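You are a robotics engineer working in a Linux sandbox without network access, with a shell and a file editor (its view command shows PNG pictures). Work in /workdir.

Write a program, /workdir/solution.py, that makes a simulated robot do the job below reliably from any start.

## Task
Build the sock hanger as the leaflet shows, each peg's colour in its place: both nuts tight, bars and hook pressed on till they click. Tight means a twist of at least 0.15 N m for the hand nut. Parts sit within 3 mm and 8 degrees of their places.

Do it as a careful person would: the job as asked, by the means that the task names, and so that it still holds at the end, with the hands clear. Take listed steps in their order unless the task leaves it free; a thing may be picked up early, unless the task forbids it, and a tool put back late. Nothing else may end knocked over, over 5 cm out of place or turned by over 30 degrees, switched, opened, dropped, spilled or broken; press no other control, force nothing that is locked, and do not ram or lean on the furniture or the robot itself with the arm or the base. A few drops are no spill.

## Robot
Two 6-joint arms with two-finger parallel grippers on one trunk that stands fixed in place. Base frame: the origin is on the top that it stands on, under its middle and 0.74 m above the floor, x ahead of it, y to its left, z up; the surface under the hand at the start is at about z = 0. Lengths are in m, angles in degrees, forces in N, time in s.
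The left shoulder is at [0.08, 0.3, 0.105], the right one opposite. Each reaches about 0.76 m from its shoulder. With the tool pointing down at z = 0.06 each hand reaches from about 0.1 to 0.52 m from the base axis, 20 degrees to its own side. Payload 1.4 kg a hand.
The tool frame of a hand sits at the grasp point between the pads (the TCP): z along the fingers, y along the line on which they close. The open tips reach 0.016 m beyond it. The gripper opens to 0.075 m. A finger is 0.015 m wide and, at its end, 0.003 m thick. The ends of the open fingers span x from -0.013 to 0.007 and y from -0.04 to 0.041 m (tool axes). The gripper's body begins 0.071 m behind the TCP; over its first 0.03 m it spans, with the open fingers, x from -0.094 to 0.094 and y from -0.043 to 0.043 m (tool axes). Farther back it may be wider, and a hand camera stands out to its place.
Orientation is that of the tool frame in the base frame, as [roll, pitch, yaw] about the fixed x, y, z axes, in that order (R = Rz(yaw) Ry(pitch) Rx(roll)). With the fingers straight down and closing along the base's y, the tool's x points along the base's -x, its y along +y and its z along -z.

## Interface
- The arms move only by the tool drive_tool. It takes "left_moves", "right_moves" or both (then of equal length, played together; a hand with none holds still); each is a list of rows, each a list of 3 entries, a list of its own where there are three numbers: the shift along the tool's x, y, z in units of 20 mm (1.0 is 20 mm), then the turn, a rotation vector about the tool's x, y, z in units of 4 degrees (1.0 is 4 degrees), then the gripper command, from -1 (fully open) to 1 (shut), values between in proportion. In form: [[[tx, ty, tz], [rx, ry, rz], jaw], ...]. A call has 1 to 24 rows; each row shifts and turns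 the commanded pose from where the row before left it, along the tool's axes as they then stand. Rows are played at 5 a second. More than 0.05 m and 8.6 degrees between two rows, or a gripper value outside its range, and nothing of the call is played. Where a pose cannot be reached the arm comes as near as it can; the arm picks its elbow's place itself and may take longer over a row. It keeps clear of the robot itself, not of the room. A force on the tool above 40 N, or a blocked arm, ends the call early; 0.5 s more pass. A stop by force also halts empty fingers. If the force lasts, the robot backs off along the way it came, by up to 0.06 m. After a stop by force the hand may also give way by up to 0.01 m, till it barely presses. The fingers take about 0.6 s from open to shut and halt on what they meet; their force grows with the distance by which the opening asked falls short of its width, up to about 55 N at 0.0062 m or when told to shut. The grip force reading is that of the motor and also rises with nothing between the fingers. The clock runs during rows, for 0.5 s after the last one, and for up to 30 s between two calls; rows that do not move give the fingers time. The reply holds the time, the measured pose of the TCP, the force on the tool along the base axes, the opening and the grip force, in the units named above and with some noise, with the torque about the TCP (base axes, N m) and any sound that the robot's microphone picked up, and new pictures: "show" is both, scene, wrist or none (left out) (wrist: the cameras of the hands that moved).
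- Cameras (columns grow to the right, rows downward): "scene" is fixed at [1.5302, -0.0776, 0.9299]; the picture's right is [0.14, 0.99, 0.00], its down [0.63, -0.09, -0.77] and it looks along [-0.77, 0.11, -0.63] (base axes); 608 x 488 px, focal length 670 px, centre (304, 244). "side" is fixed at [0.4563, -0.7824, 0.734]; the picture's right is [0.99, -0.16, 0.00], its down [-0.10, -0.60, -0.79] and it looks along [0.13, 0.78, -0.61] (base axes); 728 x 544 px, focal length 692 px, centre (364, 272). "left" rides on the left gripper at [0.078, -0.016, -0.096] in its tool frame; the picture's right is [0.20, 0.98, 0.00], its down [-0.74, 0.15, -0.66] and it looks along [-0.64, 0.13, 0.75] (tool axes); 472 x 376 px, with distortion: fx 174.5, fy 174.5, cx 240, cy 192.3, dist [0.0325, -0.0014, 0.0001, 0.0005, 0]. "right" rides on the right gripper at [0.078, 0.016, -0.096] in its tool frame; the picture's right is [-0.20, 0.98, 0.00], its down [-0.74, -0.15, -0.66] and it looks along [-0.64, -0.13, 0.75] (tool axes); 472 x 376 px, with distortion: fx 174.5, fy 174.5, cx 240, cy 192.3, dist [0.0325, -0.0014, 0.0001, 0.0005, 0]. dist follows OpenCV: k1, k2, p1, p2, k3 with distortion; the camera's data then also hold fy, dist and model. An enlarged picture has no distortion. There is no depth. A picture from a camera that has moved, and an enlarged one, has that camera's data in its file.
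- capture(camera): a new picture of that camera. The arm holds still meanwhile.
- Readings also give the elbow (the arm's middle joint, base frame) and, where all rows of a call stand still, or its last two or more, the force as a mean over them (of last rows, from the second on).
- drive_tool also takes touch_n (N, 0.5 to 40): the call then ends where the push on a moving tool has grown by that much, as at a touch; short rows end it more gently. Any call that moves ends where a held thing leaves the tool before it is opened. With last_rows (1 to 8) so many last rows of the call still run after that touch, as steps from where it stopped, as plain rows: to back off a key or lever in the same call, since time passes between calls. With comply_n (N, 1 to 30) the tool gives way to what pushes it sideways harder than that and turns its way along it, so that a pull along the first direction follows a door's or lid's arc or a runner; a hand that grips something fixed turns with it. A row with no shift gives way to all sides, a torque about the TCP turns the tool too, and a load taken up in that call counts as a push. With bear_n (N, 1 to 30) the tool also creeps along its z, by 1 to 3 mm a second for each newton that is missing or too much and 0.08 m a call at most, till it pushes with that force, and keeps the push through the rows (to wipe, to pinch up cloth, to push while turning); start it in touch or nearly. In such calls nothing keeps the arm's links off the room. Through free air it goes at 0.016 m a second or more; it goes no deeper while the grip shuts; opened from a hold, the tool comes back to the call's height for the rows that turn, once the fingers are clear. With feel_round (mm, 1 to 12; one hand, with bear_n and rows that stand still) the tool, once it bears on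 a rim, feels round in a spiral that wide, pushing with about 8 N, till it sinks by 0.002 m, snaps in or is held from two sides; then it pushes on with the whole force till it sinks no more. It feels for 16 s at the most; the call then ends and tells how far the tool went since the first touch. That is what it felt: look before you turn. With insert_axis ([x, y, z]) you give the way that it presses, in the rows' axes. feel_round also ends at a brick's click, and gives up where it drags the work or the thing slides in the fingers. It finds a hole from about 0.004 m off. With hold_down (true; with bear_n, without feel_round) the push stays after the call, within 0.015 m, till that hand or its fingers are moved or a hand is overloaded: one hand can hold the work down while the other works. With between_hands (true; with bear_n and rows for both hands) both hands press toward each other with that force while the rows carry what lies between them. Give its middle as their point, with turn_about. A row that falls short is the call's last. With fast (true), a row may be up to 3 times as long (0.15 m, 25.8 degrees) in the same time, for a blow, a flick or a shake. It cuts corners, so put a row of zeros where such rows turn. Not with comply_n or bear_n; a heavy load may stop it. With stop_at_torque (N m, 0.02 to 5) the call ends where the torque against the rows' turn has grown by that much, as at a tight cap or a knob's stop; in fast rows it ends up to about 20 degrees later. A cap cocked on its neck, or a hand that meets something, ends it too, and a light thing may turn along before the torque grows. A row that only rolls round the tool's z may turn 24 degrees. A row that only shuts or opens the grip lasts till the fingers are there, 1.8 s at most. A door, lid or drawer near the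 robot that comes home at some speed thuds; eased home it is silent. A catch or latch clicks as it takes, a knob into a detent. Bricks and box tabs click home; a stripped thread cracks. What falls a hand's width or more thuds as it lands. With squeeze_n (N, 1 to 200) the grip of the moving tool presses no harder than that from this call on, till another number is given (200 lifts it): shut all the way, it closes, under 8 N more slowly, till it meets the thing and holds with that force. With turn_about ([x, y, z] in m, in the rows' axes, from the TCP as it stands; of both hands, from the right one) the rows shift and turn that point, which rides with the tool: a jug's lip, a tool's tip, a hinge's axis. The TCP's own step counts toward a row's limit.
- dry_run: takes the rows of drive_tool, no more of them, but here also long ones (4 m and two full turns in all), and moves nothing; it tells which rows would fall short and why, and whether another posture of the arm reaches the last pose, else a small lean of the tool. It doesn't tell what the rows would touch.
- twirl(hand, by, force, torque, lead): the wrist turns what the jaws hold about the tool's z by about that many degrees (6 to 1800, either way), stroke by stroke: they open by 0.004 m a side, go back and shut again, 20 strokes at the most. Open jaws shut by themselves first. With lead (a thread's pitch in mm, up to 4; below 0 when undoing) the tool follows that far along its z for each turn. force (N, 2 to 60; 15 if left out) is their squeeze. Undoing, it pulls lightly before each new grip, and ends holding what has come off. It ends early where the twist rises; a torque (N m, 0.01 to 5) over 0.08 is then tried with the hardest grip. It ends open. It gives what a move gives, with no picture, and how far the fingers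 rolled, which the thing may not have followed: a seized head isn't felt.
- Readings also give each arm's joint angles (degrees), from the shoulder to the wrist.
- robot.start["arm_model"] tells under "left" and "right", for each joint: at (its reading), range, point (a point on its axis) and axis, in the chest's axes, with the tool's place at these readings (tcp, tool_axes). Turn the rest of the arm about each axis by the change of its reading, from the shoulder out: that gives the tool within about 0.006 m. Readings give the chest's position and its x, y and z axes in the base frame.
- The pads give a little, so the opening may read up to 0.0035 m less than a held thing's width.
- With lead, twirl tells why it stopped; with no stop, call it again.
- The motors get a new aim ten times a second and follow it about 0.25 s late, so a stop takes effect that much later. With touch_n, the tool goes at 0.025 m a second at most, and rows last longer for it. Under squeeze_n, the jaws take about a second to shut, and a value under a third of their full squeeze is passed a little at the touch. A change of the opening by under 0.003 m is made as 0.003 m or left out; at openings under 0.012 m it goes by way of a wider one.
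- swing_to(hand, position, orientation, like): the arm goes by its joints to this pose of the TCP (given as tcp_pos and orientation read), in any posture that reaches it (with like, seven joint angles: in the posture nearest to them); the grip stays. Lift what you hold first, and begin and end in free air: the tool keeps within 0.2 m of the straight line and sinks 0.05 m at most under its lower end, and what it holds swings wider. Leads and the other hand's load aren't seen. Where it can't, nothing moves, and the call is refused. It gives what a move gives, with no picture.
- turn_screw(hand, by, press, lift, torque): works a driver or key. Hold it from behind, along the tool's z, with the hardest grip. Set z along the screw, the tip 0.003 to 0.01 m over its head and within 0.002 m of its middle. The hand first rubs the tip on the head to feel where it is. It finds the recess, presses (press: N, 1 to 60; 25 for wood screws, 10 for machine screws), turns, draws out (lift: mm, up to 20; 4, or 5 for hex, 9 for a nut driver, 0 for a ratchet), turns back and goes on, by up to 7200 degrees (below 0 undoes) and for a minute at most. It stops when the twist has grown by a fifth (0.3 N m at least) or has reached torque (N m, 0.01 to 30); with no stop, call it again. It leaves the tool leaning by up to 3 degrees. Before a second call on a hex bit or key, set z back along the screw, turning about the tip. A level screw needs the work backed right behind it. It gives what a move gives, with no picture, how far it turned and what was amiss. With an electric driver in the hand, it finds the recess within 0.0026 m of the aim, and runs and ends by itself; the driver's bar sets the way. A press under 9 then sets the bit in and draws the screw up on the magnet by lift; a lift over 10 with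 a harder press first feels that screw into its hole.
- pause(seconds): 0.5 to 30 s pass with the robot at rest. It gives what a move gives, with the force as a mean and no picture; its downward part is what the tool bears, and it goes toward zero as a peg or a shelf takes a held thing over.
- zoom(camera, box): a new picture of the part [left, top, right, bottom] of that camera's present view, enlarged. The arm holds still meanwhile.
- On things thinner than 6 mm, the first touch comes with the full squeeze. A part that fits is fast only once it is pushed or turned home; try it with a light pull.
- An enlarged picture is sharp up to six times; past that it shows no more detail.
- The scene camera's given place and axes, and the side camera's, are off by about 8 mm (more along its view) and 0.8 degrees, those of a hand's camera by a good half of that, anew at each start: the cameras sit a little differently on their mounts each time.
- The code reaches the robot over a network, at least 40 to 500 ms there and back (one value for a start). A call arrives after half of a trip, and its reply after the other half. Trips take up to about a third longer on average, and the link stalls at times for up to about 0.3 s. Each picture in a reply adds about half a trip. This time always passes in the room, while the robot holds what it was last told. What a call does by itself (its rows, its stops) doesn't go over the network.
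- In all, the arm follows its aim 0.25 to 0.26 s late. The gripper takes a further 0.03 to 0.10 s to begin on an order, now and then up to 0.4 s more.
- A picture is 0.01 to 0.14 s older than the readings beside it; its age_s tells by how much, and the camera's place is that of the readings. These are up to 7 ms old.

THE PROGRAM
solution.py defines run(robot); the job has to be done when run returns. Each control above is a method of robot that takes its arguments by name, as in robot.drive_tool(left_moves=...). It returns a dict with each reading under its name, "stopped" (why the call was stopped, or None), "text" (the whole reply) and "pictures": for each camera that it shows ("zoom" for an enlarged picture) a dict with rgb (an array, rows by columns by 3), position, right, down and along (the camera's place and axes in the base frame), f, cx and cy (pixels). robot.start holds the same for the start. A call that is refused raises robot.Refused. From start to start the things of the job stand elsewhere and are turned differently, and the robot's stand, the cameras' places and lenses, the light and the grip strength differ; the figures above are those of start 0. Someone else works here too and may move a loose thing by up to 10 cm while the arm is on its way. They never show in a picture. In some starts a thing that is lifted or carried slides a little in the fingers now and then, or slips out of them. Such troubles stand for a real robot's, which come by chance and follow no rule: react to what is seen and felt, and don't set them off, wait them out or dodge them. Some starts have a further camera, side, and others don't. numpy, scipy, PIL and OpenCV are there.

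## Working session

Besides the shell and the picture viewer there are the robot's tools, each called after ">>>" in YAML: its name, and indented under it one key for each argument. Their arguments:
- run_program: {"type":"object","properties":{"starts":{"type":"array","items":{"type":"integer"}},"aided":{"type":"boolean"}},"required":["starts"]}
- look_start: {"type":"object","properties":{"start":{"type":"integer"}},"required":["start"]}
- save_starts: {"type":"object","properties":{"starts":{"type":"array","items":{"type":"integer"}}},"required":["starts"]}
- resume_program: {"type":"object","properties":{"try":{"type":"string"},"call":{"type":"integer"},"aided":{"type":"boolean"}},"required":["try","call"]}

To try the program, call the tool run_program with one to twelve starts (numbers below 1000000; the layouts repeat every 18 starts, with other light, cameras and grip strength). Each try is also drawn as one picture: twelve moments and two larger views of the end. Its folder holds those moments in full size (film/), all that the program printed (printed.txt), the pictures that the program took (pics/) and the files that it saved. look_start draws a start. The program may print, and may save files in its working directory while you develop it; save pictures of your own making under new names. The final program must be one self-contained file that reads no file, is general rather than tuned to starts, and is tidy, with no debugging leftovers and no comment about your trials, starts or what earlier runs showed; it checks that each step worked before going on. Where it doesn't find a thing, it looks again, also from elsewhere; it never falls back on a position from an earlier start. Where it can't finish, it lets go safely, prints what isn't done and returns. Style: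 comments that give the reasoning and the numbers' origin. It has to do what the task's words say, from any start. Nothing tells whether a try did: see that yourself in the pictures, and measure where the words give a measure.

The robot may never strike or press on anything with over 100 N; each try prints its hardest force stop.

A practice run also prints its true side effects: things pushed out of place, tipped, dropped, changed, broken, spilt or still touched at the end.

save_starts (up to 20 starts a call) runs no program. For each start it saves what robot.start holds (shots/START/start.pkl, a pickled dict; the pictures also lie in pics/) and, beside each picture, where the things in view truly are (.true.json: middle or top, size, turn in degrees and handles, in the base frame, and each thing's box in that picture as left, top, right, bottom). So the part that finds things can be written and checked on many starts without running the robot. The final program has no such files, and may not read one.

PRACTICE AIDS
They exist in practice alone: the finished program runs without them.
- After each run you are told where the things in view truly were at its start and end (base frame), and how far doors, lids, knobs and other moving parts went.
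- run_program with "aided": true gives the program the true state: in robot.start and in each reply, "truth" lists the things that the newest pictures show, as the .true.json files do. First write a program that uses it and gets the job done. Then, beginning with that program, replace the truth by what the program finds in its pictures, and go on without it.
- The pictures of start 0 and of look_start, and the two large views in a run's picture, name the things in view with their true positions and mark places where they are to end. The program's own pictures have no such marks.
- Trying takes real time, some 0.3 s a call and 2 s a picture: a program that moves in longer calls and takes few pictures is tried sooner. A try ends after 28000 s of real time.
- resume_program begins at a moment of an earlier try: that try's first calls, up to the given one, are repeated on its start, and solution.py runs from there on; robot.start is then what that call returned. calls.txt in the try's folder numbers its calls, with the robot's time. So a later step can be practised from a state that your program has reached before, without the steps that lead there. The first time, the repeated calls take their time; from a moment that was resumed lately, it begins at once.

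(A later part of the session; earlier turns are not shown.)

>>> run_program:
  starts: [133,134,135,136,137,138,139,140,141,142,143,144]
  aided: false

```text
start 133: the program ran to its end; ended at 1467 s after 1004 calls; force stops 0; side effects: none; picture: runs/062_start133/film.png
truly, at the start (base frame, m): hanging peg middle [0.387, 0.187, 0.055], turned 135.0 degrees; hanging peg middle [0.29, 0.089, 0.055], turned 135.0 degrees; hanging peg middle [0.324, 0.185, 0.055], turned 135.0 degrees; hanging peg middle [0.42, 0.219, 0.055], turned 135.0 degrees; hanging peg middle [0.322, 0.122, 0.055], turned 135.0 degrees; hanging peg middle [0.356, 0.218, 0.055], turned 135.0 degrees; hanging peg middle [0.259, 0.12, 0.055], turned 135.0 degrees; hanging peg middle [0.355, 0.154, 0.055], turned 135.0 degrees; hanging peg middle [0.389, 0.25, 0.055], turned 135.0 degrees; hanging peg middle [0.291, 0.153, 0.055], turned 135.0 degrees; hanger post middle [0.318, 0.269, 0.038], turned -135.0 degrees; cross bar middle [0.761, -0.252, 0.027], turned 135.0 degrees; cross bar middle [0.732, -0.223, 0.027], turned 135.0 degrees; cross bar middle [0.703, -0.194, 0.027], turned 135.0 degrees; cross bar middle [0.674, -0.165, 0.027], turned 135.0 degrees; hand nut middle [0.608, 0.042, 0.019], turned 135.0 degrees
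truly, at the end (base frame, m): hanging peg middle [0.477, 0.147, 0.081], turned 135.0 degrees; hanging peg middle [0.547, -0.163, 0.081], turned 134.0 degrees; hanging peg middle [0.665, -0.048, 0.081], turned 134.0 degrees; hanging peg middle [0.36, 0.031, 0.081], turned 135.0 degrees; hanging peg middle [0.398, -0.008, 0.081], turned 135.0 degrees; hanging peg middle [0.627, -0.008, 0.081], turned 134.0 degrees; hanging peg middle [0.509, -0.123, 0.081], turned 134.0 degrees; hanging peg middle [0.515, 0.107, 0.081], turned 134.0 degrees; hanging peg middle [0.394, 0.114, 0.067], turned 135.0 degrees; hanging peg middle [0.63, -0.13, 0.067], turned 134.0 degrees; hanger post middle [0.512, -0.007, 0.117], turned 134.0 degrees; cross bar middle [0.606, -0.105, 0.095], turned 134.0 degrees; cross bar middle [0.568, -0.065, 0.095], turned 134.0 degrees; cross bar middle [0.457, 0.049, 0.095], turned 134.0 degrees; cross bar middle [0.418, 0.089, 0.095], turned 135.0 degrees; hand nut middle [0.486, 0.019, 0.106], turned 136.0 degrees
The hanger is built.

start 134: the program ran to its end; ended at 1836 s after 1149 calls; force stops 0; side effects: peg airer leaflet on the floor; picture: runs/062_start134/film.png
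truly, at the start (base frame, m): hanging peg middle [0.387, 0.187, 0.055], turned 135.0 degrees; hanging peg middle [0.29, 0.089, 0.055], turned 135.0 degrees; hanging peg middle [0.324, 0.185, 0.055], turned 135.0 degrees; hanging peg middle [0.42, 0.219, 0.055], turned 135.0 degrees; hanging peg middle [0.322, 0.122, 0.055], turned 135.0 degrees; hanging peg middle [0.356, 0.218, 0.055], turned 135.0 degrees; hanging peg middle [0.259, 0.12, 0.055], turned 135.0 degrees; hanging peg middle [0.355, 0.154, 0.055], turned 135.0 degrees; hanging peg middle [0.389, 0.25, 0.055], turned 135.0 degrees; hanging peg middle [0.291, 0.153, 0.055], turned 135.0 degrees; hanger post middle [0.318, 0.269, 0.038], turned -135.0 degrees; cross bar middle [0.761, -0.252, 0.027], turned 135.0 degrees; cross bar middle [0.732, -0.223, 0.027], turned 135.0 degrees; cross bar middle [0.703, -0.194, 0.027], turned 135.0 degrees; cross bar middle [0.674, -0.165, 0.027], turned 135.0 degrees; hand nut middle [0.608, 0.042, 0.019], turned 135.0 degrees
truly, at the end (base frame, m): hanging peg middle [0.359, 0.031, 0.081], turned 134.0 degrees; hanging peg middle [0.547, -0.162, 0.081], turned 134.0 degrees; hanging peg middle [0.665, -0.049, 0.081], turned 134.0 degrees; hanging peg middle [0.477, 0.145, 0.081], turned 134.0 degrees; hanging peg middle [0.508, -0.123, 0.081], turned 134.0 degrees; hanging peg middle [0.398, -0.008, 0.081], turned 134.0 degrees; hanging peg middle [0.627, -0.009, 0.081], turned 134.0 degrees; hanging peg middle [0.515, 0.105, 0.081], turned 134.0 degrees; hanging peg middle [0.394, 0.113, 0.067], turned 134.0 degrees; hanging peg middle [0.631, -0.131, 0.067], turned 136.0 degrees; hanger post middle [0.512, -0.008, 0.117], turned 134.0 degrees; cross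 bar middle [0.606, -0.106, 0.095], turned 134.0 degrees; cross bar middle [0.568, -0.066, 0.095], turned 134.0 degrees; cross bar middle [0.456, 0.049, 0.095], turned 134.0 degrees; cross bar middle [0.418, 0.088, 0.095], turned 134.0 degrees; hand nut middle [0.486, 0.019, 0.106], turned 73.0 degrees
Trying again, as the leaflet slipped from the fingers.
Trying again, as the leaflet is not where it was.
Trying again, as the leaflet is not where it was.
Trying again, as the leaflet is not where it was.
Trying again, as the leaflet is not where it was.
Trying again, as the leaflet is not where it was.
Stopped, as the leaflet could not be moved. Not done: putting the leaflet back, the hook, the last look
Trying again, as the leaflet is not where it was.
Trying again, as the leaflet is not where it was.
Trying again, as the leaflet is not where it was.
Trying again, as the leaflet is not where it was.
Trying again, as the leaflet is not where it was.
Trying again, as the leaflet is not where it was.

start 135: the program ran to its end; ended at 1975 s after 1071 calls; force stops 0; side effects: none; picture: runs/062_start135/film.png
truly, at the start (base frame, m): hanging peg middle [0.388, 0.187, 0.055], turned 135.0 degrees; hanging peg middle [0.29, 0.089, 0.055], turned 135.0 degrees; hanging peg middle [0.324, 0.186, 0.055], turned 135.0 degrees; hanging peg middle [0.42, 0.219, 0.055], turned 135.0 degrees; hanging peg middle [0.323, 0.122, 0.055], turned 135.0 degrees; hanging peg middle [0.357, 0.218, 0.055], turned 135.0 degrees; hanging peg middle [0.259, 0.121, 0.055], turned 135.0 degrees; hanging peg middle [0.355, 0.154, 0.055], turned 135.0 degrees; hanging peg middle [0.389, 0.251, 0.055], turned 135.0 degrees; hanging peg middle [0.292, 0.153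, 0.055], turned 135.0 degrees; hanger post middle [0.319, 0.269, 0.038], turned -135.0 degrees; cross bar middle [0.761, -0.252, 0.027], turned 135.0 degrees; cross bar middle [0.732, -0.223, 0.027], turned 135.0 degrees; cross bar middle [0.703, -0.194, 0.027], turned 135.0 degrees; cross bar middle [0.674, -0.165, 0.027], turned 135.0 degrees; hand nut middle [0.608, 0.043, 0.019], turned 135.0 degrees
truly, at the end (base frame, m): hanging peg middle [0.478, 0.146, 0.081], turned 134.0 degrees; hanging peg middle [0.548, -0.161, 0.081], turned 134.0 degrees; hanging peg middle [0.667, -0.047, 0.081], turned 134.0 degrees; hanging peg middle [0.36, 0.031, 0.081], turned 135.0 degrees; hanging peg middle [0.517, 0.106, 0.081], turned 134.0 degrees; hanging peg middle [0.628, -0.007, 0.081], turned 134.0 degrees; hanging peg middle [0.51, -0.122, 0.081], turned 135.0 degrees; hanging peg middle [0.398, -0.008, 0.081], turned 134.0 degrees; hanging peg middle [0.395, 0.114, 0.067], turned 134.0 degrees; hanging peg middle [0.632, -0.129, 0.067], turned 134.0 degrees; hanger post middle [0.513, -0.007, 0.117], turned 134.0 degrees; cross bar middle [0.607, -0.104, 0.095], turned 134.0 degrees; cross bar middle [0.569, -0.065, 0.095], turned 134.0 degrees; cross bar middle [0.457, 0.05, 0.095], turned 134.0 degrees; cross bar middle [0.419, 0.089, 0.095], turned 134.0 degrees; hand nut middle [0.487, 0.02, 0.106], turned 118.0 degrees
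Trying again, as the nut is not where it was left.
The hanger is built.

start 136: the program ran to its end; ended at 1414 s after 1066 calls; force stops 0; side effects: none; picture: runs/062_start136/film.png
truly, at the start (base frame, m): hanging peg middle [0.387, 0.187, 0.055], turned 135.0 degrees; hanging peg middle [0.29, 0.089, 0.055], turned 135.0 degrees; hanging peg middle [0.324, 0.185, 0.055], turned 135.0 degrees; hanging peg middle [0.42, 0.219, 0.055], turned 135.0 degrees; hanging peg middle [0.322, 0.122, 0.055], turned 135.0 degrees; hanging peg middle [0.356, 0.218, 0.055], turned 135.0 degrees; hanging peg middle [0.259, 0.12, 0.055], turned 135.0 degrees; hanging peg middle [0.355, 0.154, 0.055], turned 135.0 degrees; hanging peg middle [0.389, 0.25, 0.055], turned 135.0 degrees; hanging peg middle [0.291, 0.153, 0.055], turned 135.0 degrees; hanger post middle [0.318, 0.269, 0.038], turned -135.0 degrees; cross bar middle [0.761, -0.252, 0.027], turned 135.0 degrees; cross bar middle [0.732, -0.223, 0.027], turned 135.0 degrees; cross bar middle [0.703, -0.194, 0.027], turned 135.0 degrees; cross bar middle [0.674, -0.165, 0.027], turned 135.0 degrees; hand nut middle [0.608, 0.042, 0.019], turned 135.0 degrees
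truly, at the end (base frame, m): hanging peg middle [0.36, 0.031, 0.081], turned 134.0 degrees; hanging peg middle [0.549, -0.161, 0.081], turned 134.0 degrees; hanging peg middle [0.667, -0.047, 0.081], turned 134.0 degrees; hanging peg middle [0.477, 0.146, 0.081], turned 135.0 degrees; hanging peg middle [0.51, -0.122, 0.081], turned 134.0 degrees; hanging peg middle [0.398, -0.008, 0.081], turned 134.0 degrees; hanging peg middle [0.628, -0.007, 0.081], turned 134.0 degrees; hanging peg middle [0.516, 0.106, 0.081], turned 134.0 degrees; hanging peg middle [0.394, 0.114, 0.067], turned 134.0 degrees; hanging peg middle [0.632, -0.129, 0.067], turned 134.0 degrees; hanger post middle [0.512, -0.008, 0.117], turned 135.0 degrees; cross bar middle [0.607, -0.104, 0.095], turned 134.0 degrees; cross bar middle [0.569, -0.065, 0.095], turned 134.0 degrees; cross bar middle [0.457, 0.049, 0.095], turned 134.0 degrees; cross bar middle [0.418, 0.089, 0.095], turned 134.0 degrees; hand nut middle [0.539, -0.035, 0.106], turned 120.0 degrees
The hanger is built.

start 137: the program ran to its end; ended at 2130 s after 1136 calls; force stops 0; side effects: none; picture: runs/062_start137/film.png
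truly, at the start (base frame, m): hanging peg middle [0.388, 0.187, 0.055], turned 135.0 degrees; hanging peg middle [0.29, 0.089, 0.055], turned 135.0 degrees; hanging peg middle [0.324, 0.185, 0.055], turned 135.0 degrees; hanging peg middle [0.42, 0.219, 0.055], turned 135.0 degrees; hanging peg middle [0.322, 0.122, 0.055], turned 135.0 degrees; hanging peg middle [0.356, 0.218, 0.055], turned 135.0 degrees; hanging peg middle [0.259, 0.12, 0.055], turned 135.0 degrees; hanging peg middle [0.355, 0.154, 0.055], turned 135.0 degrees; hanging peg middle [0.389, 0.25, 0.055], turned 135.0 degrees; hanging peg middle [0.291, 0.153, 0.055], turned 135.0 degrees; hanger post middle [0.318, 0.269, 0.038], turned -135.0 degrees; cross bar middle [0.761, -0.252, 0.027], turned 135.0 degrees; cross bar middle [0.732, -0.223, 0.027], turned 135.0 degrees; cross bar middle [0.703, -0.194, 0.027], turned 135.0 degrees; cross bar middle [0.674, -0.165, 0.027], turned 135.0 degrees; hand nut middle [0.608, 0.042, 0.019], turned 135.0 degrees
truly, at the end (base frame, m): hanging peg middle [0.479, 0.144, 0.081], turned 134.0 degrees; hanging peg middle [0.549, -0.164, 0.081], turned 135.0 degrees; hanging peg middle [0.667, -0.049, 0.081], turned 134.0 degrees; hanging peg middle [0.361, 0.029, 0.081], turned 134.0 degrees; hanging peg middle [0.517, 0.105, 0.081], turned 134.0 degrees; hanging peg middle [0.629, -0.01, 0.081], turned 134.0 degrees; hanging peg middle [0.511, -0.125, 0.081], turned 134.0 degrees; hanging peg middle [0.399, -0.01, 0.081], turned 134.0 degrees; hanging peg middle [0.395, 0.112, 0.067], turned 134.0 degrees; hanging peg middle [0.632, -0.132, 0.067], turned 134.0 degrees; hanger post middle [0.513, -0.01, 0.117], turned 134.0 degrees; cross bar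 middle [0.608, -0.107, 0.095], turned 134.0 degrees; cross bar middle [0.569, -0.067, 0.095], turned 134.0 degrees; cross bar middle [0.458, 0.047, 0.095], turned 134.0 degrees; cross bar middle [0.42, 0.087, 0.095], turned 134.0 degrees; hand nut middle [0.54, -0.037, 0.106], turned 124.0 degrees
The hanger is built.

start 138: the program ran to its end; ended at 1616 s after 1050 calls; force stops 0; side effects: none; picture: runs/062_start138/film.png
truly, at the start (base frame, m): hanging peg middle [0.387, 0.187, 0.055], turned 135.0 degrees; hanging peg middle [0.29, 0.089, 0.055], turned 135.0 degrees; hanging peg middle [0.324, 0.185, 0.055], turned 135.0 degrees; hanging peg middle [0.42, 0.219, 0.055], turned 135.0 degrees; hanging peg middle [0.322, 0.122, 0.055], turned 135.0 degrees; hanging peg middle [0.356, 0.218, 0.055], turned 135.0 degrees; hanging peg middle [0.259, 0.12, 0.055], turned 135.0 degrees; hanging peg middle [0.355, 0.154, 0.055], turned 135.0 degrees; hanging peg middle [0.389, 0.25, 0.055], turned 135.0 degrees; hanging peg middle [0.291, 0.153, 0.055], turned 135.0 degrees; hanger post middle [0.318, 0.269, 0.038], turned -135.0 degrees; cross bar middle [0.761, -0.252, 0.027], turned 135.0 degrees; cross bar middle [0.732, -0.223, 0.027], turned 135.0 degrees; cross bar middle [0.703, -0.194, 0.027], turned 135.0 degrees; cross bar middle [0.674, -0.165, 0.027], turned 135.0 degrees; hand nut middle [0.608, 0.042, 0.019], turned 135.0 degrees
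truly, at the end (base frame, m): hanging peg middle [0.478, 0.145, 0.081], turned 135.0 degrees; hanging peg middle [0.549, -0.162, 0.081], turned 134.0 degrees; hanging peg middle [0.667, -0.048, 0.081], turned 134.0 degrees; hanging peg middle [0.361, 0.03, 0.081], turned 135.0 degrees; hanging peg middle [0.517, 0.105, 0.081], turned 134.0 degrees; hanging peg middle [0.628, -0.008, 0.081], turned 135.0 degrees; hanging peg middle [0.511, -0.124, 0.081], turned 135.0 degrees; hanging peg middle [0.399, -0.008, 0.081], turned 136.0 degrees; hanging peg middle [0.395, 0.113, 0.067], turned 134.0 degrees; hanging peg middle [0.633, -0.13, 0.067], turned 135.0 degrees; hanger post middle [0.513, -0.009, 0.117], turned -46.0 degrees; cross bar middle [0.608, -0.105, 0.095], turned 134.0 degrees; cross bar middle [0.57, -0.066, 0.095], turned 135.0 degrees; cross bar middle [0.458, 0.049, 0.095], turned 134.0 degrees; cross bar middle [0.419, 0.088, 0.095], turned 135.0 degrees; hand nut middle [0.487, 0.019, 0.106], turned 88.0 degrees
The hanger is built.

start 139: the program ran to its end; ended at 1538 s after 1032 calls; force stops 1, the hardest at 40 N; side effects: none; picture: runs/062_start139/film.png
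truly, at the start (base frame, m): hanging peg middle [0.387, 0.187, 0.055], turned 135.0 degrees; hanging peg middle [0.29, 0.089, 0.055], turned 135.0 degrees; hanging peg middle [0.324, 0.185, 0.055], turned 135.0 degrees; hanging peg middle [0.42, 0.219, 0.055], turned 135.0 degrees; hanging peg middle [0.322, 0.122, 0.055], turned 135.0 degrees; hanging peg middle [0.356, 0.218, 0.055], turned 135.0 degrees; hanging peg middle [0.259, 0.12, 0.055], turned 135.0 degrees; hanging peg middle [0.355, 0.154, 0.055], turned 135.0 degrees; hanging peg middle [0.389, 0.25, 0.055], turned 135.0 degrees; hanging peg middle [0.291, 0.153, 0.055], turned 135.0 degrees; hanger post middle [0.318, 0.269, 0.038], turned -135.0 degrees; cross bar middle [0.761, -0.252, 0.027], turned 135.0 degrees; cross bar middle [0.732, -0.223, 0.027], turned 135.0 degrees; cross bar middle [0.703, -0.194, 0.027], turned 135.0 degrees; cross bar middle [0.674, -0.165, 0.027], turned 135.0 degrees; hand nut middle [0.608, 0.042, 0.019], turned 135.0 degrees
truly, at the end (base frame, m): hanging peg middle [0.476, 0.144, 0.081], turned 135.0 degrees; hanging peg middle [0.548, -0.164, 0.081], turned 135.0 degrees; hanging peg middle [0.665, -0.049, 0.081], turned 135.0 degrees; hanging peg middle [0.359, 0.028, 0.081], turned 135.0 degrees; hanging peg middle [0.509, -0.126, 0.081], turned 135.0 degrees; hanging peg middle [0.397, -0.01, 0.081], turned 134.0 degrees; hanging peg middle [0.626, -0.01, 0.081], turned 135.0 degrees; hanging peg middle [0.515, 0.104, 0.081], turned 134.0 degrees; hanging peg middle [0.393, 0.111, 0.067], turned 135.0 degrees; hanging peg middle [0.631, -0.132, 0.067], turned 134.0 degrees; hanger post middle [0.511, -0.01, 0.117], turned -45.0 degrees; cross bar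 middle [0.606, -0.107, 0.095], turned 135.0 degrees; cross bar middle [0.568, -0.068, 0.095], turned 135.0 degrees; cross bar middle [0.456, 0.047, 0.095], turned 134.0 degrees; cross bar middle [0.417, 0.086, 0.095], turned 135.0 degrees; hand nut middle [0.485, 0.017, 0.106], turned 105.0 degrees
The hanger is built.

start 140: the program ran to its end; ended at 1513 s after 1085 calls; force stops 0; side effects: none; picture: runs/062_start140/film.png
truly, at the start (base frame, m): hanging peg middle [0.387, 0.187, 0.055], turned 135.0 degrees; hanging peg middle [0.29, 0.089, 0.055], turned 135.0 degrees; hanging peg middle [0.323, 0.185, 0.055], turned 135.0 degrees; hanging peg middle [0.42, 0.219, 0.055], turned 135.0 degrees; hanging peg middle [0.322, 0.122, 0.055], turned 135.0 degrees; hanging peg middle [0.356, 0.218, 0.055], turned 135.0 degrees; hanging peg middle [0.259, 0.12, 0.055], turned 135.0 degrees; hanging peg middle [0.355, 0.154, 0.055], turned 135.0 degrees; hanging peg middle [0.389, 0.251, 0.055], turned 136.0 degrees; hanging peg middle [0.291, 0.153, 0.055], turned 135.0 degrees; hanger post middle [0.318, 0.269, 0.038], turned -135.0 degrees; cross bar middle [0.761, -0.252, 0.027], turned 135.0 degrees; cross bar middle [0.732, -0.223, 0.027], turned 135.0 degrees; cross bar middle [0.703, -0.194, 0.027], turned 135.0 degrees; cross bar middle [0.674, -0.165, 0.027], turned 135.0 degrees; hand nut middle [0.608, 0.042, 0.019], turned 135.0 degrees
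truly, at the end (base frame, m): hanging peg middle [0.477, 0.147, 0.081], turned 135.0 degrees; hanging peg middle [0.547, -0.161, 0.081], turned 134.0 degrees; hanging peg middle [0.665, -0.047, 0.081], turned 134.0 degrees; hanging peg middle [0.359, 0.031, 0.081], turned 135.0 degrees; hanging peg middle [0.509, -0.123, 0.081], turned 134.0 degrees; hanging peg middle [0.398, -0.008, 0.081], turned 134.0 degrees; hanging peg middle [0.627, -0.008, 0.081], turned 134.0 degrees; hanging peg middle [0.515, 0.107, 0.081], turned 136.0 degrees; hanging peg middle [0.393, 0.114, 0.067], turned 135.0 degrees; hanging peg middle [0.631, -0.129, 0.067], turned 135.0 degrees; hanger post middle [0.512, -0.009, 0.117], turned 134.0 degrees; cross bar middle [0.607, -0.104, 0.095], turned 134.0 degrees; cross bar middle [0.568, -0.065, 0.095], turned 134.0 degrees; cross bar middle [0.456, 0.049, 0.095], turned 134.0 degrees; cross bar middle [0.418, 0.089, 0.095], turned 135.0 degrees; hand nut middle [0.486, 0.019, 0.106], turned 126.0 degrees
The hanger is built.

start 141: the program ran to its end; ended at 2315 s after 1322 calls; force stops 0; side effects: none; picture: runs/062_start141/film.png
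truly, at the start (base frame, m): hanging peg middle [0.387, 0.187, 0.055], turned 135.0 degrees; hanging peg middle [0.29, 0.089, 0.055], turned 135.0 degrees; hanging peg middle [0.324, 0.185, 0.055], turned 135.0 degrees; hanging peg middle [0.42, 0.219, 0.055], turned 135.0 degrees; hanging peg middle [0.322, 0.122, 0.055], turned 135.0 degrees; hanging peg middle [0.356, 0.218, 0.055], turned 135.0 degrees; hanging peg middle [0.259, 0.12, 0.055], turned 135.0 degrees; hanging peg middle [0.355, 0.154, 0.055], turned 135.0 degrees; hanging peg middle [0.389, 0.25, 0.055], turned 135.0 degrees; hanging peg middle [0.291, 0.153, 0.055], turned 135.0 degrees; hanger post middle [0.318, 0.269, 0.038], turned -135.0 degrees; cross bar middle [0.761, -0.252, 0.027], turned 135.0 degrees; cross bar middle [0.732, -0.223, 0.027], turned 135.0 degrees; cross bar middle [0.703, -0.194, 0.027], turned 135.0 degrees; cross bar middle [0.674, -0.165, 0.027], turned 135.0 degrees; hand nut middle [0.608, 0.042, 0.019], turned 135.0 degrees
truly, at the end (base frame, m): hanging peg middle [0.36, 0.031, 0.081], turned 135.0 degrees; hanging peg middle [0.548, -0.162, 0.081], turned 134.0 degrees; hanging peg middle [0.665, -0.047, 0.081], turned 134.0 degrees; hanging peg middle [0.476, 0.147, 0.081], turned 135.0 degrees; hanging peg middle [0.509, -0.122, 0.081], turned 134.0 degrees; hanging peg middle [0.397, -0.007, 0.081], turned 134.0 degrees; hanging peg middle [0.628, -0.008, 0.081], turned 134.0 degrees; hanging peg middle [0.516, 0.106, 0.081], turned 134.0 degrees; hanging peg middle [0.394, 0.114, 0.067], turned 134.0 degrees; hanging peg middle [0.631, -0.129, 0.067], turned 135.0 degrees; hanger post middle [0.512, -0.007, 0.117], turned 134.0 degrees; cross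 bar middle [0.606, -0.105, 0.095], turned 134.0 degrees; cross bar middle [0.568, -0.065, 0.095], turned 134.0 degrees; cross bar middle [0.456, 0.049, 0.095], turned -46.0 degrees; cross bar middle [0.418, 0.089, 0.095], turned 135.0 degrees; hand nut middle [0.539, -0.035, 0.106], turned 114.0 degrees
Trying again, as the jaws did not close on the bar.
Trying again, as the jaws did not close on the bar.
Trying again, as the jaws did not close on the bar.
Trying again, as the jaws did not close on the bar.
Trying again, as the jaws did not close on the bar.
Trying again, as the right arm did not get there: a row fell short.
Trying again, as there is no place to leave the bar.
Trying again, as the jaws did not close on the blue peg.
The hanger is built.

start 142: the program ran to its end; ended at 2396 s after 1338 calls; force stops 0; side effects: none; picture: runs/062_start142/film.png
truly, at the start (base frame, m): hanging peg middle [0.387, 0.187, 0.055], turned 135.0 degrees; hanging peg middle [0.29, 0.089, 0.055], turned 135.0 degrees; hanging peg middle [0.324, 0.185, 0.055], turned 135.0 degrees; hanging peg middle [0.42, 0.219, 0.055], turned 135.0 degrees; hanging peg middle [0.322, 0.122, 0.055], turned 135.0 degrees; hanging peg middle [0.356, 0.218, 0.055], turned 135.0 degrees; hanging peg middle [0.259, 0.12, 0.055], turned 135.0 degrees; hanging peg middle [0.355, 0.154, 0.055], turned 135.0 degrees; hanging peg middle [0.389, 0.25, 0.055], turned 135.0 degrees; hanging peg middle [0.291, 0.153, 0.055], turned 135.0 degrees; hanger post middle [0.318, 0.269, 0.038], turned -135.0 degrees; cross bar middle [0.761, -0.252, 0.027], turned 135.0 degrees; cross bar middle [0.732, -0.223, 0.027], turned 135.0 degrees; cross bar middle [0.703, -0.194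, 0.027], turned 135.0 degrees; cross bar middle [0.674, -0.165, 0.027], turned 135.0 degrees; hand nut middle [0.608, 0.042, 0.019], turned 135.0 degrees
truly, at the end (base frame, m): hanging peg middle [0.652, -0.056, 0.072], turned 135.0 degrees; hanging peg middle [0.542, -0.151, 0.045], turned 130.0 degrees; hanging peg middle [0.798, -0.087, 0.006], turned 133.0 degrees; hanging peg middle [0.648, -0.063, 0.02], turned 135.0 degrees; hanging peg middle [0.32, 0.122, 0.055], turned 135.0 degrees; hanging peg middle [0.355, 0.218, 0.055], turned 134.0 degrees; hanging peg middle [0.257, 0.121, 0.055], turned 135.0 degrees; hanging peg middle [0.353, 0.154, 0.055], turned 135.0 degrees; hanging peg middle [0.388, 0.251, 0.055], turned 135.0 degrees; hanging peg middle [0.289, 0.153, 0.055], turned 135.0 degrees; hanger post middle [0.513, -0.007, 0.117], turned 134.0 degrees; cross bar middle [0.635, -0.076, 0.1], turned 135.0 degrees; cross bar middle [0.569, -0.064, 0.095], turned 135.0 degrees; cross bar middle [0.457, 0.05, 0.095], turned 134.0 degrees; cross bar middle [0.418, 0.089, 0.095], turned 135.0 degrees; hand nut middle [0.486, 0.02, 0.106], turned 175.0 degrees
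Trying again, as the nut is not where it was.
Trying again, as the blue peg is not where it was left.
Trying again, as the blue peg is not seen in the hand.
Trying again, as the blue peg is not seen in the hand.
Trying again, as the blue peg is not seen in the hand.
Trying again, as the blue peg is not seen in the hand.
Trying again, as the blue peg is not seen in the hand.
Trying again, as the blue peg is not seen in the hand.
Trying again, as the blue peg is not where it was left.
Stopped, as neither arm can take the blue peg to its place. Not done: the outer bars' pegs, the inner bars' pegs, the spine's pegs, looking the hanger over, putting the leaflet back, the hook, the last look

start 143: the program ran to its end; ended at 1684 s after 1055 calls; force stops 0; side effects: none; picture: runs/062_start143/film.png
truly, at the start (base frame, m): hanging peg middle [0.387, 0.187, 0.055], turned 135.0 degrees; hanging peg middle [0.29, 0.089, 0.055], turned 135.0 degrees; hanging peg middle [0.324, 0.185, 0.055], turned 135.0 degrees; hanging peg middle [0.42, 0.219, 0.055], turned 135.0 degrees; hanging peg middle [0.322, 0.122, 0.055], turned 135.0 degrees; hanging peg middle [0.356, 0.218, 0.055], turned 135.0 degrees; hanging peg middle [0.259, 0.12, 0.055], turned 135.0 degrees; hanging peg middle [0.355, 0.154, 0.055], turned 135.0 degrees; hanging peg middle [0.389, 0.25, 0.055], turned 135.0 degrees; hanging peg middle [0.291, 0.153, 0.055], turned 135.0 degrees; hanger post middle [0.318, 0.269, 0.038], turned -135.0 degrees; cross bar middle [0.761, -0.252, 0.027], turned 135.0 degrees; cross bar middle [0.732, -0.223, 0.027], turned 135.0 degrees; cross bar middle [0.703, -0.194, 0.027], turned 135.0 degrees; cross bar middle [0.674, -0.165, 0.027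], turned 135.0 degrees; hand nut middle [0.608, 0.042, 0.019], turned 135.0 degrees
truly, at the end (base frame, m): hanging peg middle [0.477, 0.145, 0.081], turned 135.0 degrees; hanging peg middle [0.55, -0.163, 0.081], turned 134.0 degrees; hanging peg middle [0.667, -0.048, 0.081], turned 134.0 degrees; hanging peg middle [0.361, 0.029, 0.081], turned 135.0 degrees; hanging peg middle [0.511, -0.123, 0.081], turned 134.0 degrees; hanging peg middle [0.399, -0.009, 0.081], turned 134.0 degrees; hanging peg middle [0.628, -0.009, 0.081], turned 135.0 degrees; hanging peg middle [0.516, 0.105, 0.081], turned 135.0 degrees; hanging peg middle [0.395, 0.112, 0.067], turned 135.0 degrees; hanging peg middle [0.633, -0.131, 0.067], turned 135.0 degrees; hanger post middle [0.514, -0.009, 0.117], turned 135.0 degrees; cross bar middle [0.608, -0.105, 0.095], turned 134.0 degrees; cross bar middle [0.57, -0.066, 0.095], turned 134.0 degrees; cross bar middle [0.458, 0.048, 0.095], turned 134.0 degrees; cross bar middle [0.419, 0.087, 0.095], turned 135.0 degrees; hand nut middle [0.487, 0.018, 0.106], turned 124.0 degrees
The hanger is built.

start 144: the program ran to its end; ended at 1538 s after 1052 calls; force stops 0; side effects: none; picture: runs/062_start144/film.png
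truly, at the start (base frame, m): hanging peg middle [0.387, 0.187, 0.055], turned 135.0 degrees; hanging peg middle [0.29, 0.089, 0.055], turned 135.0 degrees; hanging peg middle [0.324, 0.185, 0.055], turned 135.0 degrees; hanging peg middle [0.42, 0.219, 0.055], turned 135.0 degrees; hanging peg middle [0.322, 0.122, 0.055], turned 135.0 degrees; hanging peg middle [0.356, 0.218, 0.055], turned 135.0 degrees; hanging peg middle [0.259, 0.12, 0.055], turned 135.0 degrees; hanging peg middle [0.355, 0.154, 0.055], turned 135.0 degrees; hanging peg middle [0.389, 0.25, 0.055], turned 135.0 degrees; hanging peg middle [0.291, 0.153, 0.055], turned 135.0 degrees; hanger post middle [0.318, 0.269, 0.038], turned -135.0 degrees; cross bar middle [0.761, -0.252, 0.027], turned 135.0 degrees; cross bar middle [0.732, -0.223, 0.027], turned 135.0 degrees; cross bar middle [0.703, -0.194, 0.027], turned 135.0 degrees; cross bar middle [0.674, -0.165, 0.027], turned 135.0 degrees; hand nut middle [0.608, 0.042, 0.019], turned 135.0 degrees
truly, at the end (base frame, m): hanging peg middle [0.478, 0.147, 0.081], turned 135.0 degrees; hanging peg middle [0.55, -0.161, 0.081], turned 135.0 degrees; hanging peg middle [0.667, -0.047, 0.081], turned 135.0 degrees; hanging peg middle [0.361, 0.032, 0.081], turned 134.0 degrees; hanging peg middle [0.517, 0.107, 0.081], turned 134.0 degrees; hanging peg middle [0.628, -0.007, 0.081], turned 135.0 degrees; hanging peg middle [0.512, -0.122, 0.081], turned 135.0 degrees; hanging peg middle [0.399, -0.008, 0.081], turned 134.0 degrees; hanging peg middle [0.395, 0.114, 0.067], turned 135.0 degrees; hanging peg middle [0.633, -0.129, 0.067], turned 135.0 degrees; hanger post middle [0.514, -0.008, 0.117], turned -45.0 degrees; cross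 bar middle [0.609, -0.104, 0.095], turned 135.0 degrees; cross bar middle [0.57, -0.065, 0.095], turned 135.0 degrees; cross bar middle [0.458, 0.05, 0.095], turned 134.0 degrees; cross bar middle [0.42, 0.089, 0.095], turned 134.0 degrees; hand nut middle [0.488, 0.02, 0.106], turned 113.0 degrees
The hanger is built.
```

```bash
cd /workdir; cat dev/pf.py; ls runs/062_start134 runs/062_start134/film; ls runs/062_start134/pics | wc -l; grep -n -v "zoom\|swing_to\|drive_tool" runs/062_start134/calls.txt | tail -30
```

```text
"""Pictures of a final-build try by call number: pf.py out cols run:a-b,c"""
import sys,glob,os,json
from PIL import Image, ImageDraw
out=sys.argv[1]; cols=int(sys.argv[2]); ims=[]
for spec in sys.argv[3:]:
    run,ns=spec.split(':'); d='/workdir/runs/'+run
    calls=[l.split() for l in open(d+'/calls.txt')]
    z=[(int(c[0]),c[1]) for c in calls if c[3]=='zoom']
    fs=sorted(glob.glob(d+'/pics/*_zoom.png'),key=lambda f:int(os.path.basename(f).split('_')[0]))
    pf={n:(f,t) for (n,t),f in zip(z,fs[len(fs)-len(z):])}
    sel=[]
    for t in ns.split(','):
        if '-' in t: a,b=map(int,t.split('-')); sel+=[n for n in range(a,b+1) if n in pf]
        else: sel.append(int(t))
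    for n in sel:
        if n in pf:
            im=Image.open(pf[n][0]).convert('RGB').resize((378,300)); ImageDraw.Draw(im).text((4,285),f'{n} {pf[n][1]}s',fill=(255,0,0)); ims.append(im)
rows=-(-len(ims)//cols); M=Image.new('RGB',(378*cols,300*rows))
for i,im in enumerate(ims): M.paste(im,(i%cols*378,i//cols*300))
M.save('/workdir/view/'+out+'.png')
runs/062_start134:
calls.txt
film
film.png
pics
printed.txt
solution.py

runs/062_start134/film:
00_0s.png
01_79s.png
02_131s.png
03_211s.png
04_291s.png
05_448s.png
06_617s.png
07_897s.png
08_1054s.png
09_1299s.png
10_1518s.png
11_1836s.png
890
200:200 315.9 s pause
204:204 320.2 s pause
266:266 394.6 s pause
297:297 432.2 s pause
817:817 1380.9 s pause
821:821 1384.9 s pause
827:827 1392.3 s pause
988:988 1632.7 s pause
994:994 1638.3 s pause
1003:1003 1650.2 s pause
1009:1009 1656.1 s pause
1018:1018 1668.7 s pause
1024:1024 1674.3 s pause
1033:1033 1687.5 s pause
1039:1039 1693.3 s pause
1048:1048 1707.2 s pause
1054:1054 1713.0 s pause
1063:1063 1726.1 s pause
1069:1069 1731.9 s pause
1078:1078 1744.0 s pause
1084:1084 1749.8 s pause
1093:1093 1763.1 s pause
1099:1099 1768.9 s pause
1108:1108 1782.7 s pause
1114:1114 1788.4 s pause
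1123:1123 1801.4 s pause
1129:1129 1807.0 s pause
1138:1138 1820.6 s pause
1144:1144 1826.3 s pause
```

View /workdir/runs/062_start134/film.png

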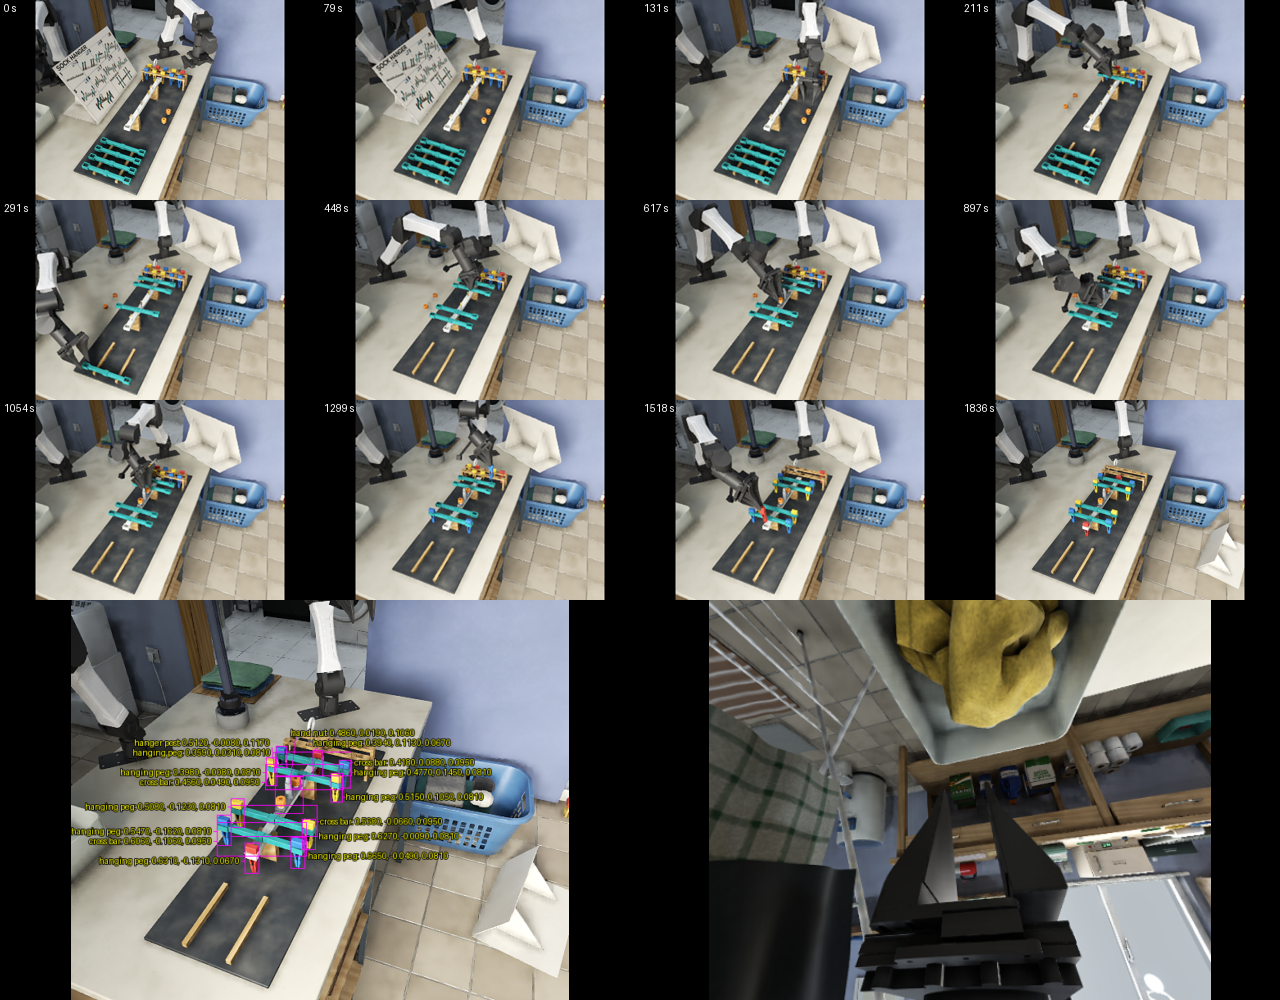

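View /workdir/runs/062_start142/film.png

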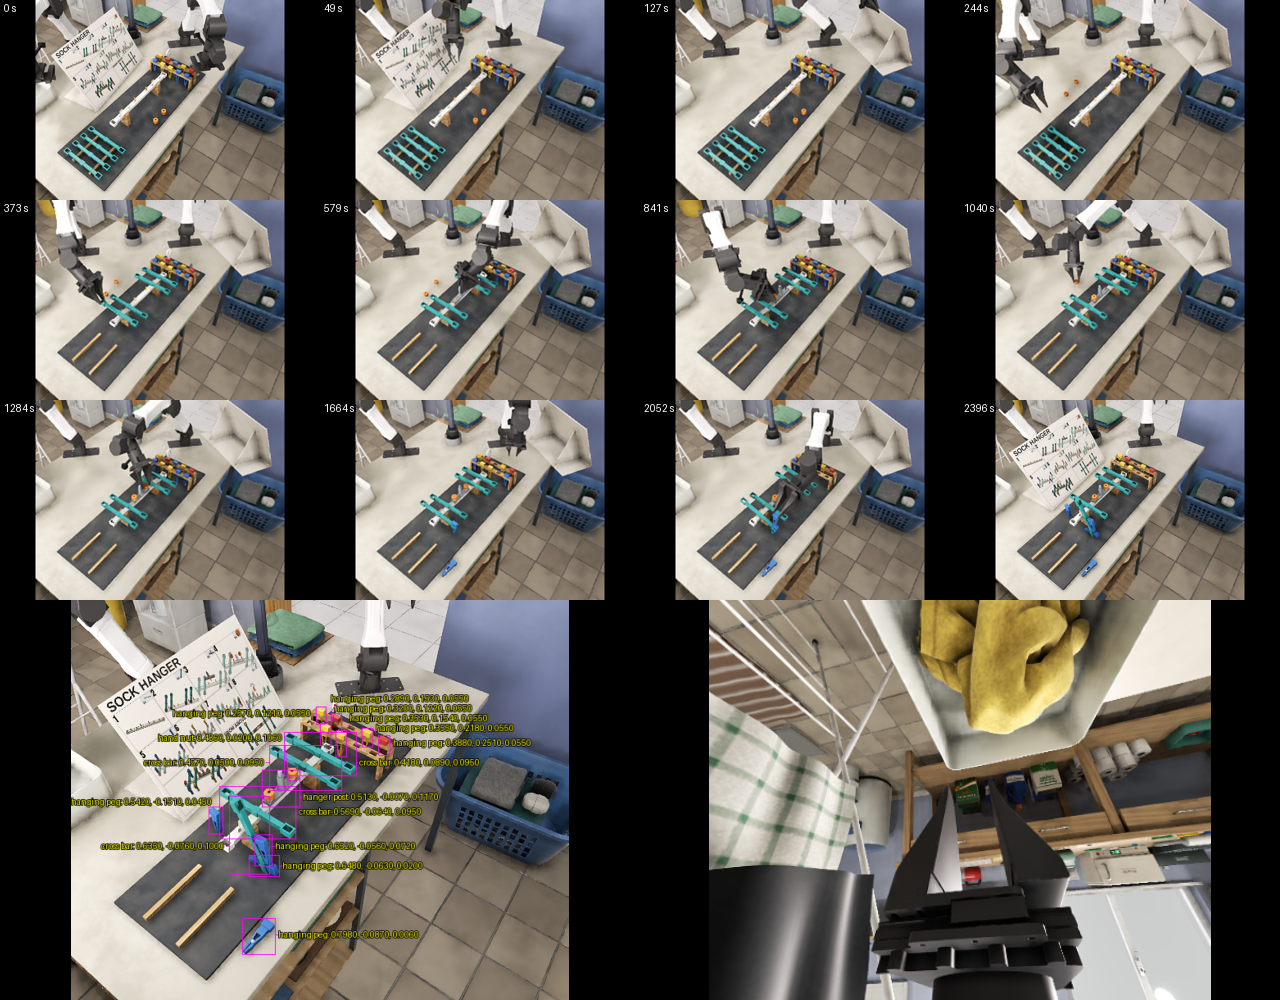

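```bash
cd /workdir; awk '$1>=255 && $1<=335' runs/062_start142/calls.txt | awk '{printf "%s:%s:%s ", $1,$2,substr($4,1,2)}'; echo; echo; awk '$1>=960 && $1<=1000' runs/062_start134/calls.txt | awk '{printf "%s:%s:%s ", $1,$2,substr($4,1,2)}'; echo; python3 dev/pf.py m109 5 062_start134:960-992; python3 dev/pf.py m110 5 062_start142:255-335
```

```text
255:446.5:sw 256:447.9:dr 257:449.4:dr 258:450.6:dr 259:452.2:dr 260:453.4:dr 261:455.1:dr 262:455.5:zo 263:456.3:zo 264:458.9:pa 265:459.4:zo 266:460.1:zo 267:461.1:zo 268:461.8:zo 269:468.4:dr 270:470.2:dr 271:472.0:pa 272:472.6:zo 273:473.3:zo 274:475.4:dr 275:477.1:pa 276:477.6:zo 277:479.2:sw 278:481.4:dr 279:483.1:dr 280:484.3:sw 281:485.6:sw 282:486.8:sw 283:488.1:sw 284:489.5:sw 285:490.8:sw 286:492.0:sw 287:493.3:sw 288:494.6:sw 289:495.9:sw 290:497.2:sw 291:498.4:sw 292:499.6:sw 293:501.0:dr 294:502.2:dr 295:503.8:dr 296:504.3:zo 297:505.0:zo 298:507.7:pa 299:508.1:zo 300:508.8:zo 301:512.4:dr 302:512.9:zo 303:513.6:zo 304:515.9:dr 305:516.4:zo 306:518.1:sw 307:520.8:dr 308:522.0:dr 309:523.2:sw 310:524.4:sw 311:525.6:sw 312:527.0:sw 313:528.3:sw 314:529.6:sw 315:530.8:sw 316:532.0:sw 317:533.2:sw 318:535.9:dr 319:537.1:dr 320:538.7:dr 321:539.2:zo 322:539.9:zo 323:541.2:zo 324:541.9:zo 325:549.3:dr 326:552.5:dr 327:553.1:zo 328:553.8:zo 329:556.0:dr 330:556.5:zo 331:558.1:sw 332:560.1:dr 333:561.3:dr 334:562.9:dr 335:569.5:dr 

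960:1564.9:zo 961:1565.3:zo 962:1569.4:dr 963:1569.7:zo 964:1570.1:zo 965:1571.1:zo 966:1571.6:zo 967:1576.3:dr 968:1576.6:zo 969:1577.1:zo 970:1577.5:zo 971:1580.6:dr 972:1581.6:sw 973:1582.6:sw 974:1583.8:dr 975:1585.6:dr 976:1585.9:zo 977:1586.4:zo 978:1615.3:dr 979:1616.3:sw 980:1617.7:dr 981:1620.3:dr 982:1620.7:zo 983:1621.1:zo 984:1628.8:dr 985:1629.1:zo 986:1629.5:zo 987:1630.0:zo 988:1632.7:pa 989:1632.9:zo 990:1633.3:zo 991:1633.8:zo 992:1635.2:zo 993:1635.7:zo 994:1638.3:pa 995:1638.7:zo 996:1639.1:zo 997:1640.3:zo 998:1640.8:zo 999:1646.4:dr 1000:1646.7:zo 
```

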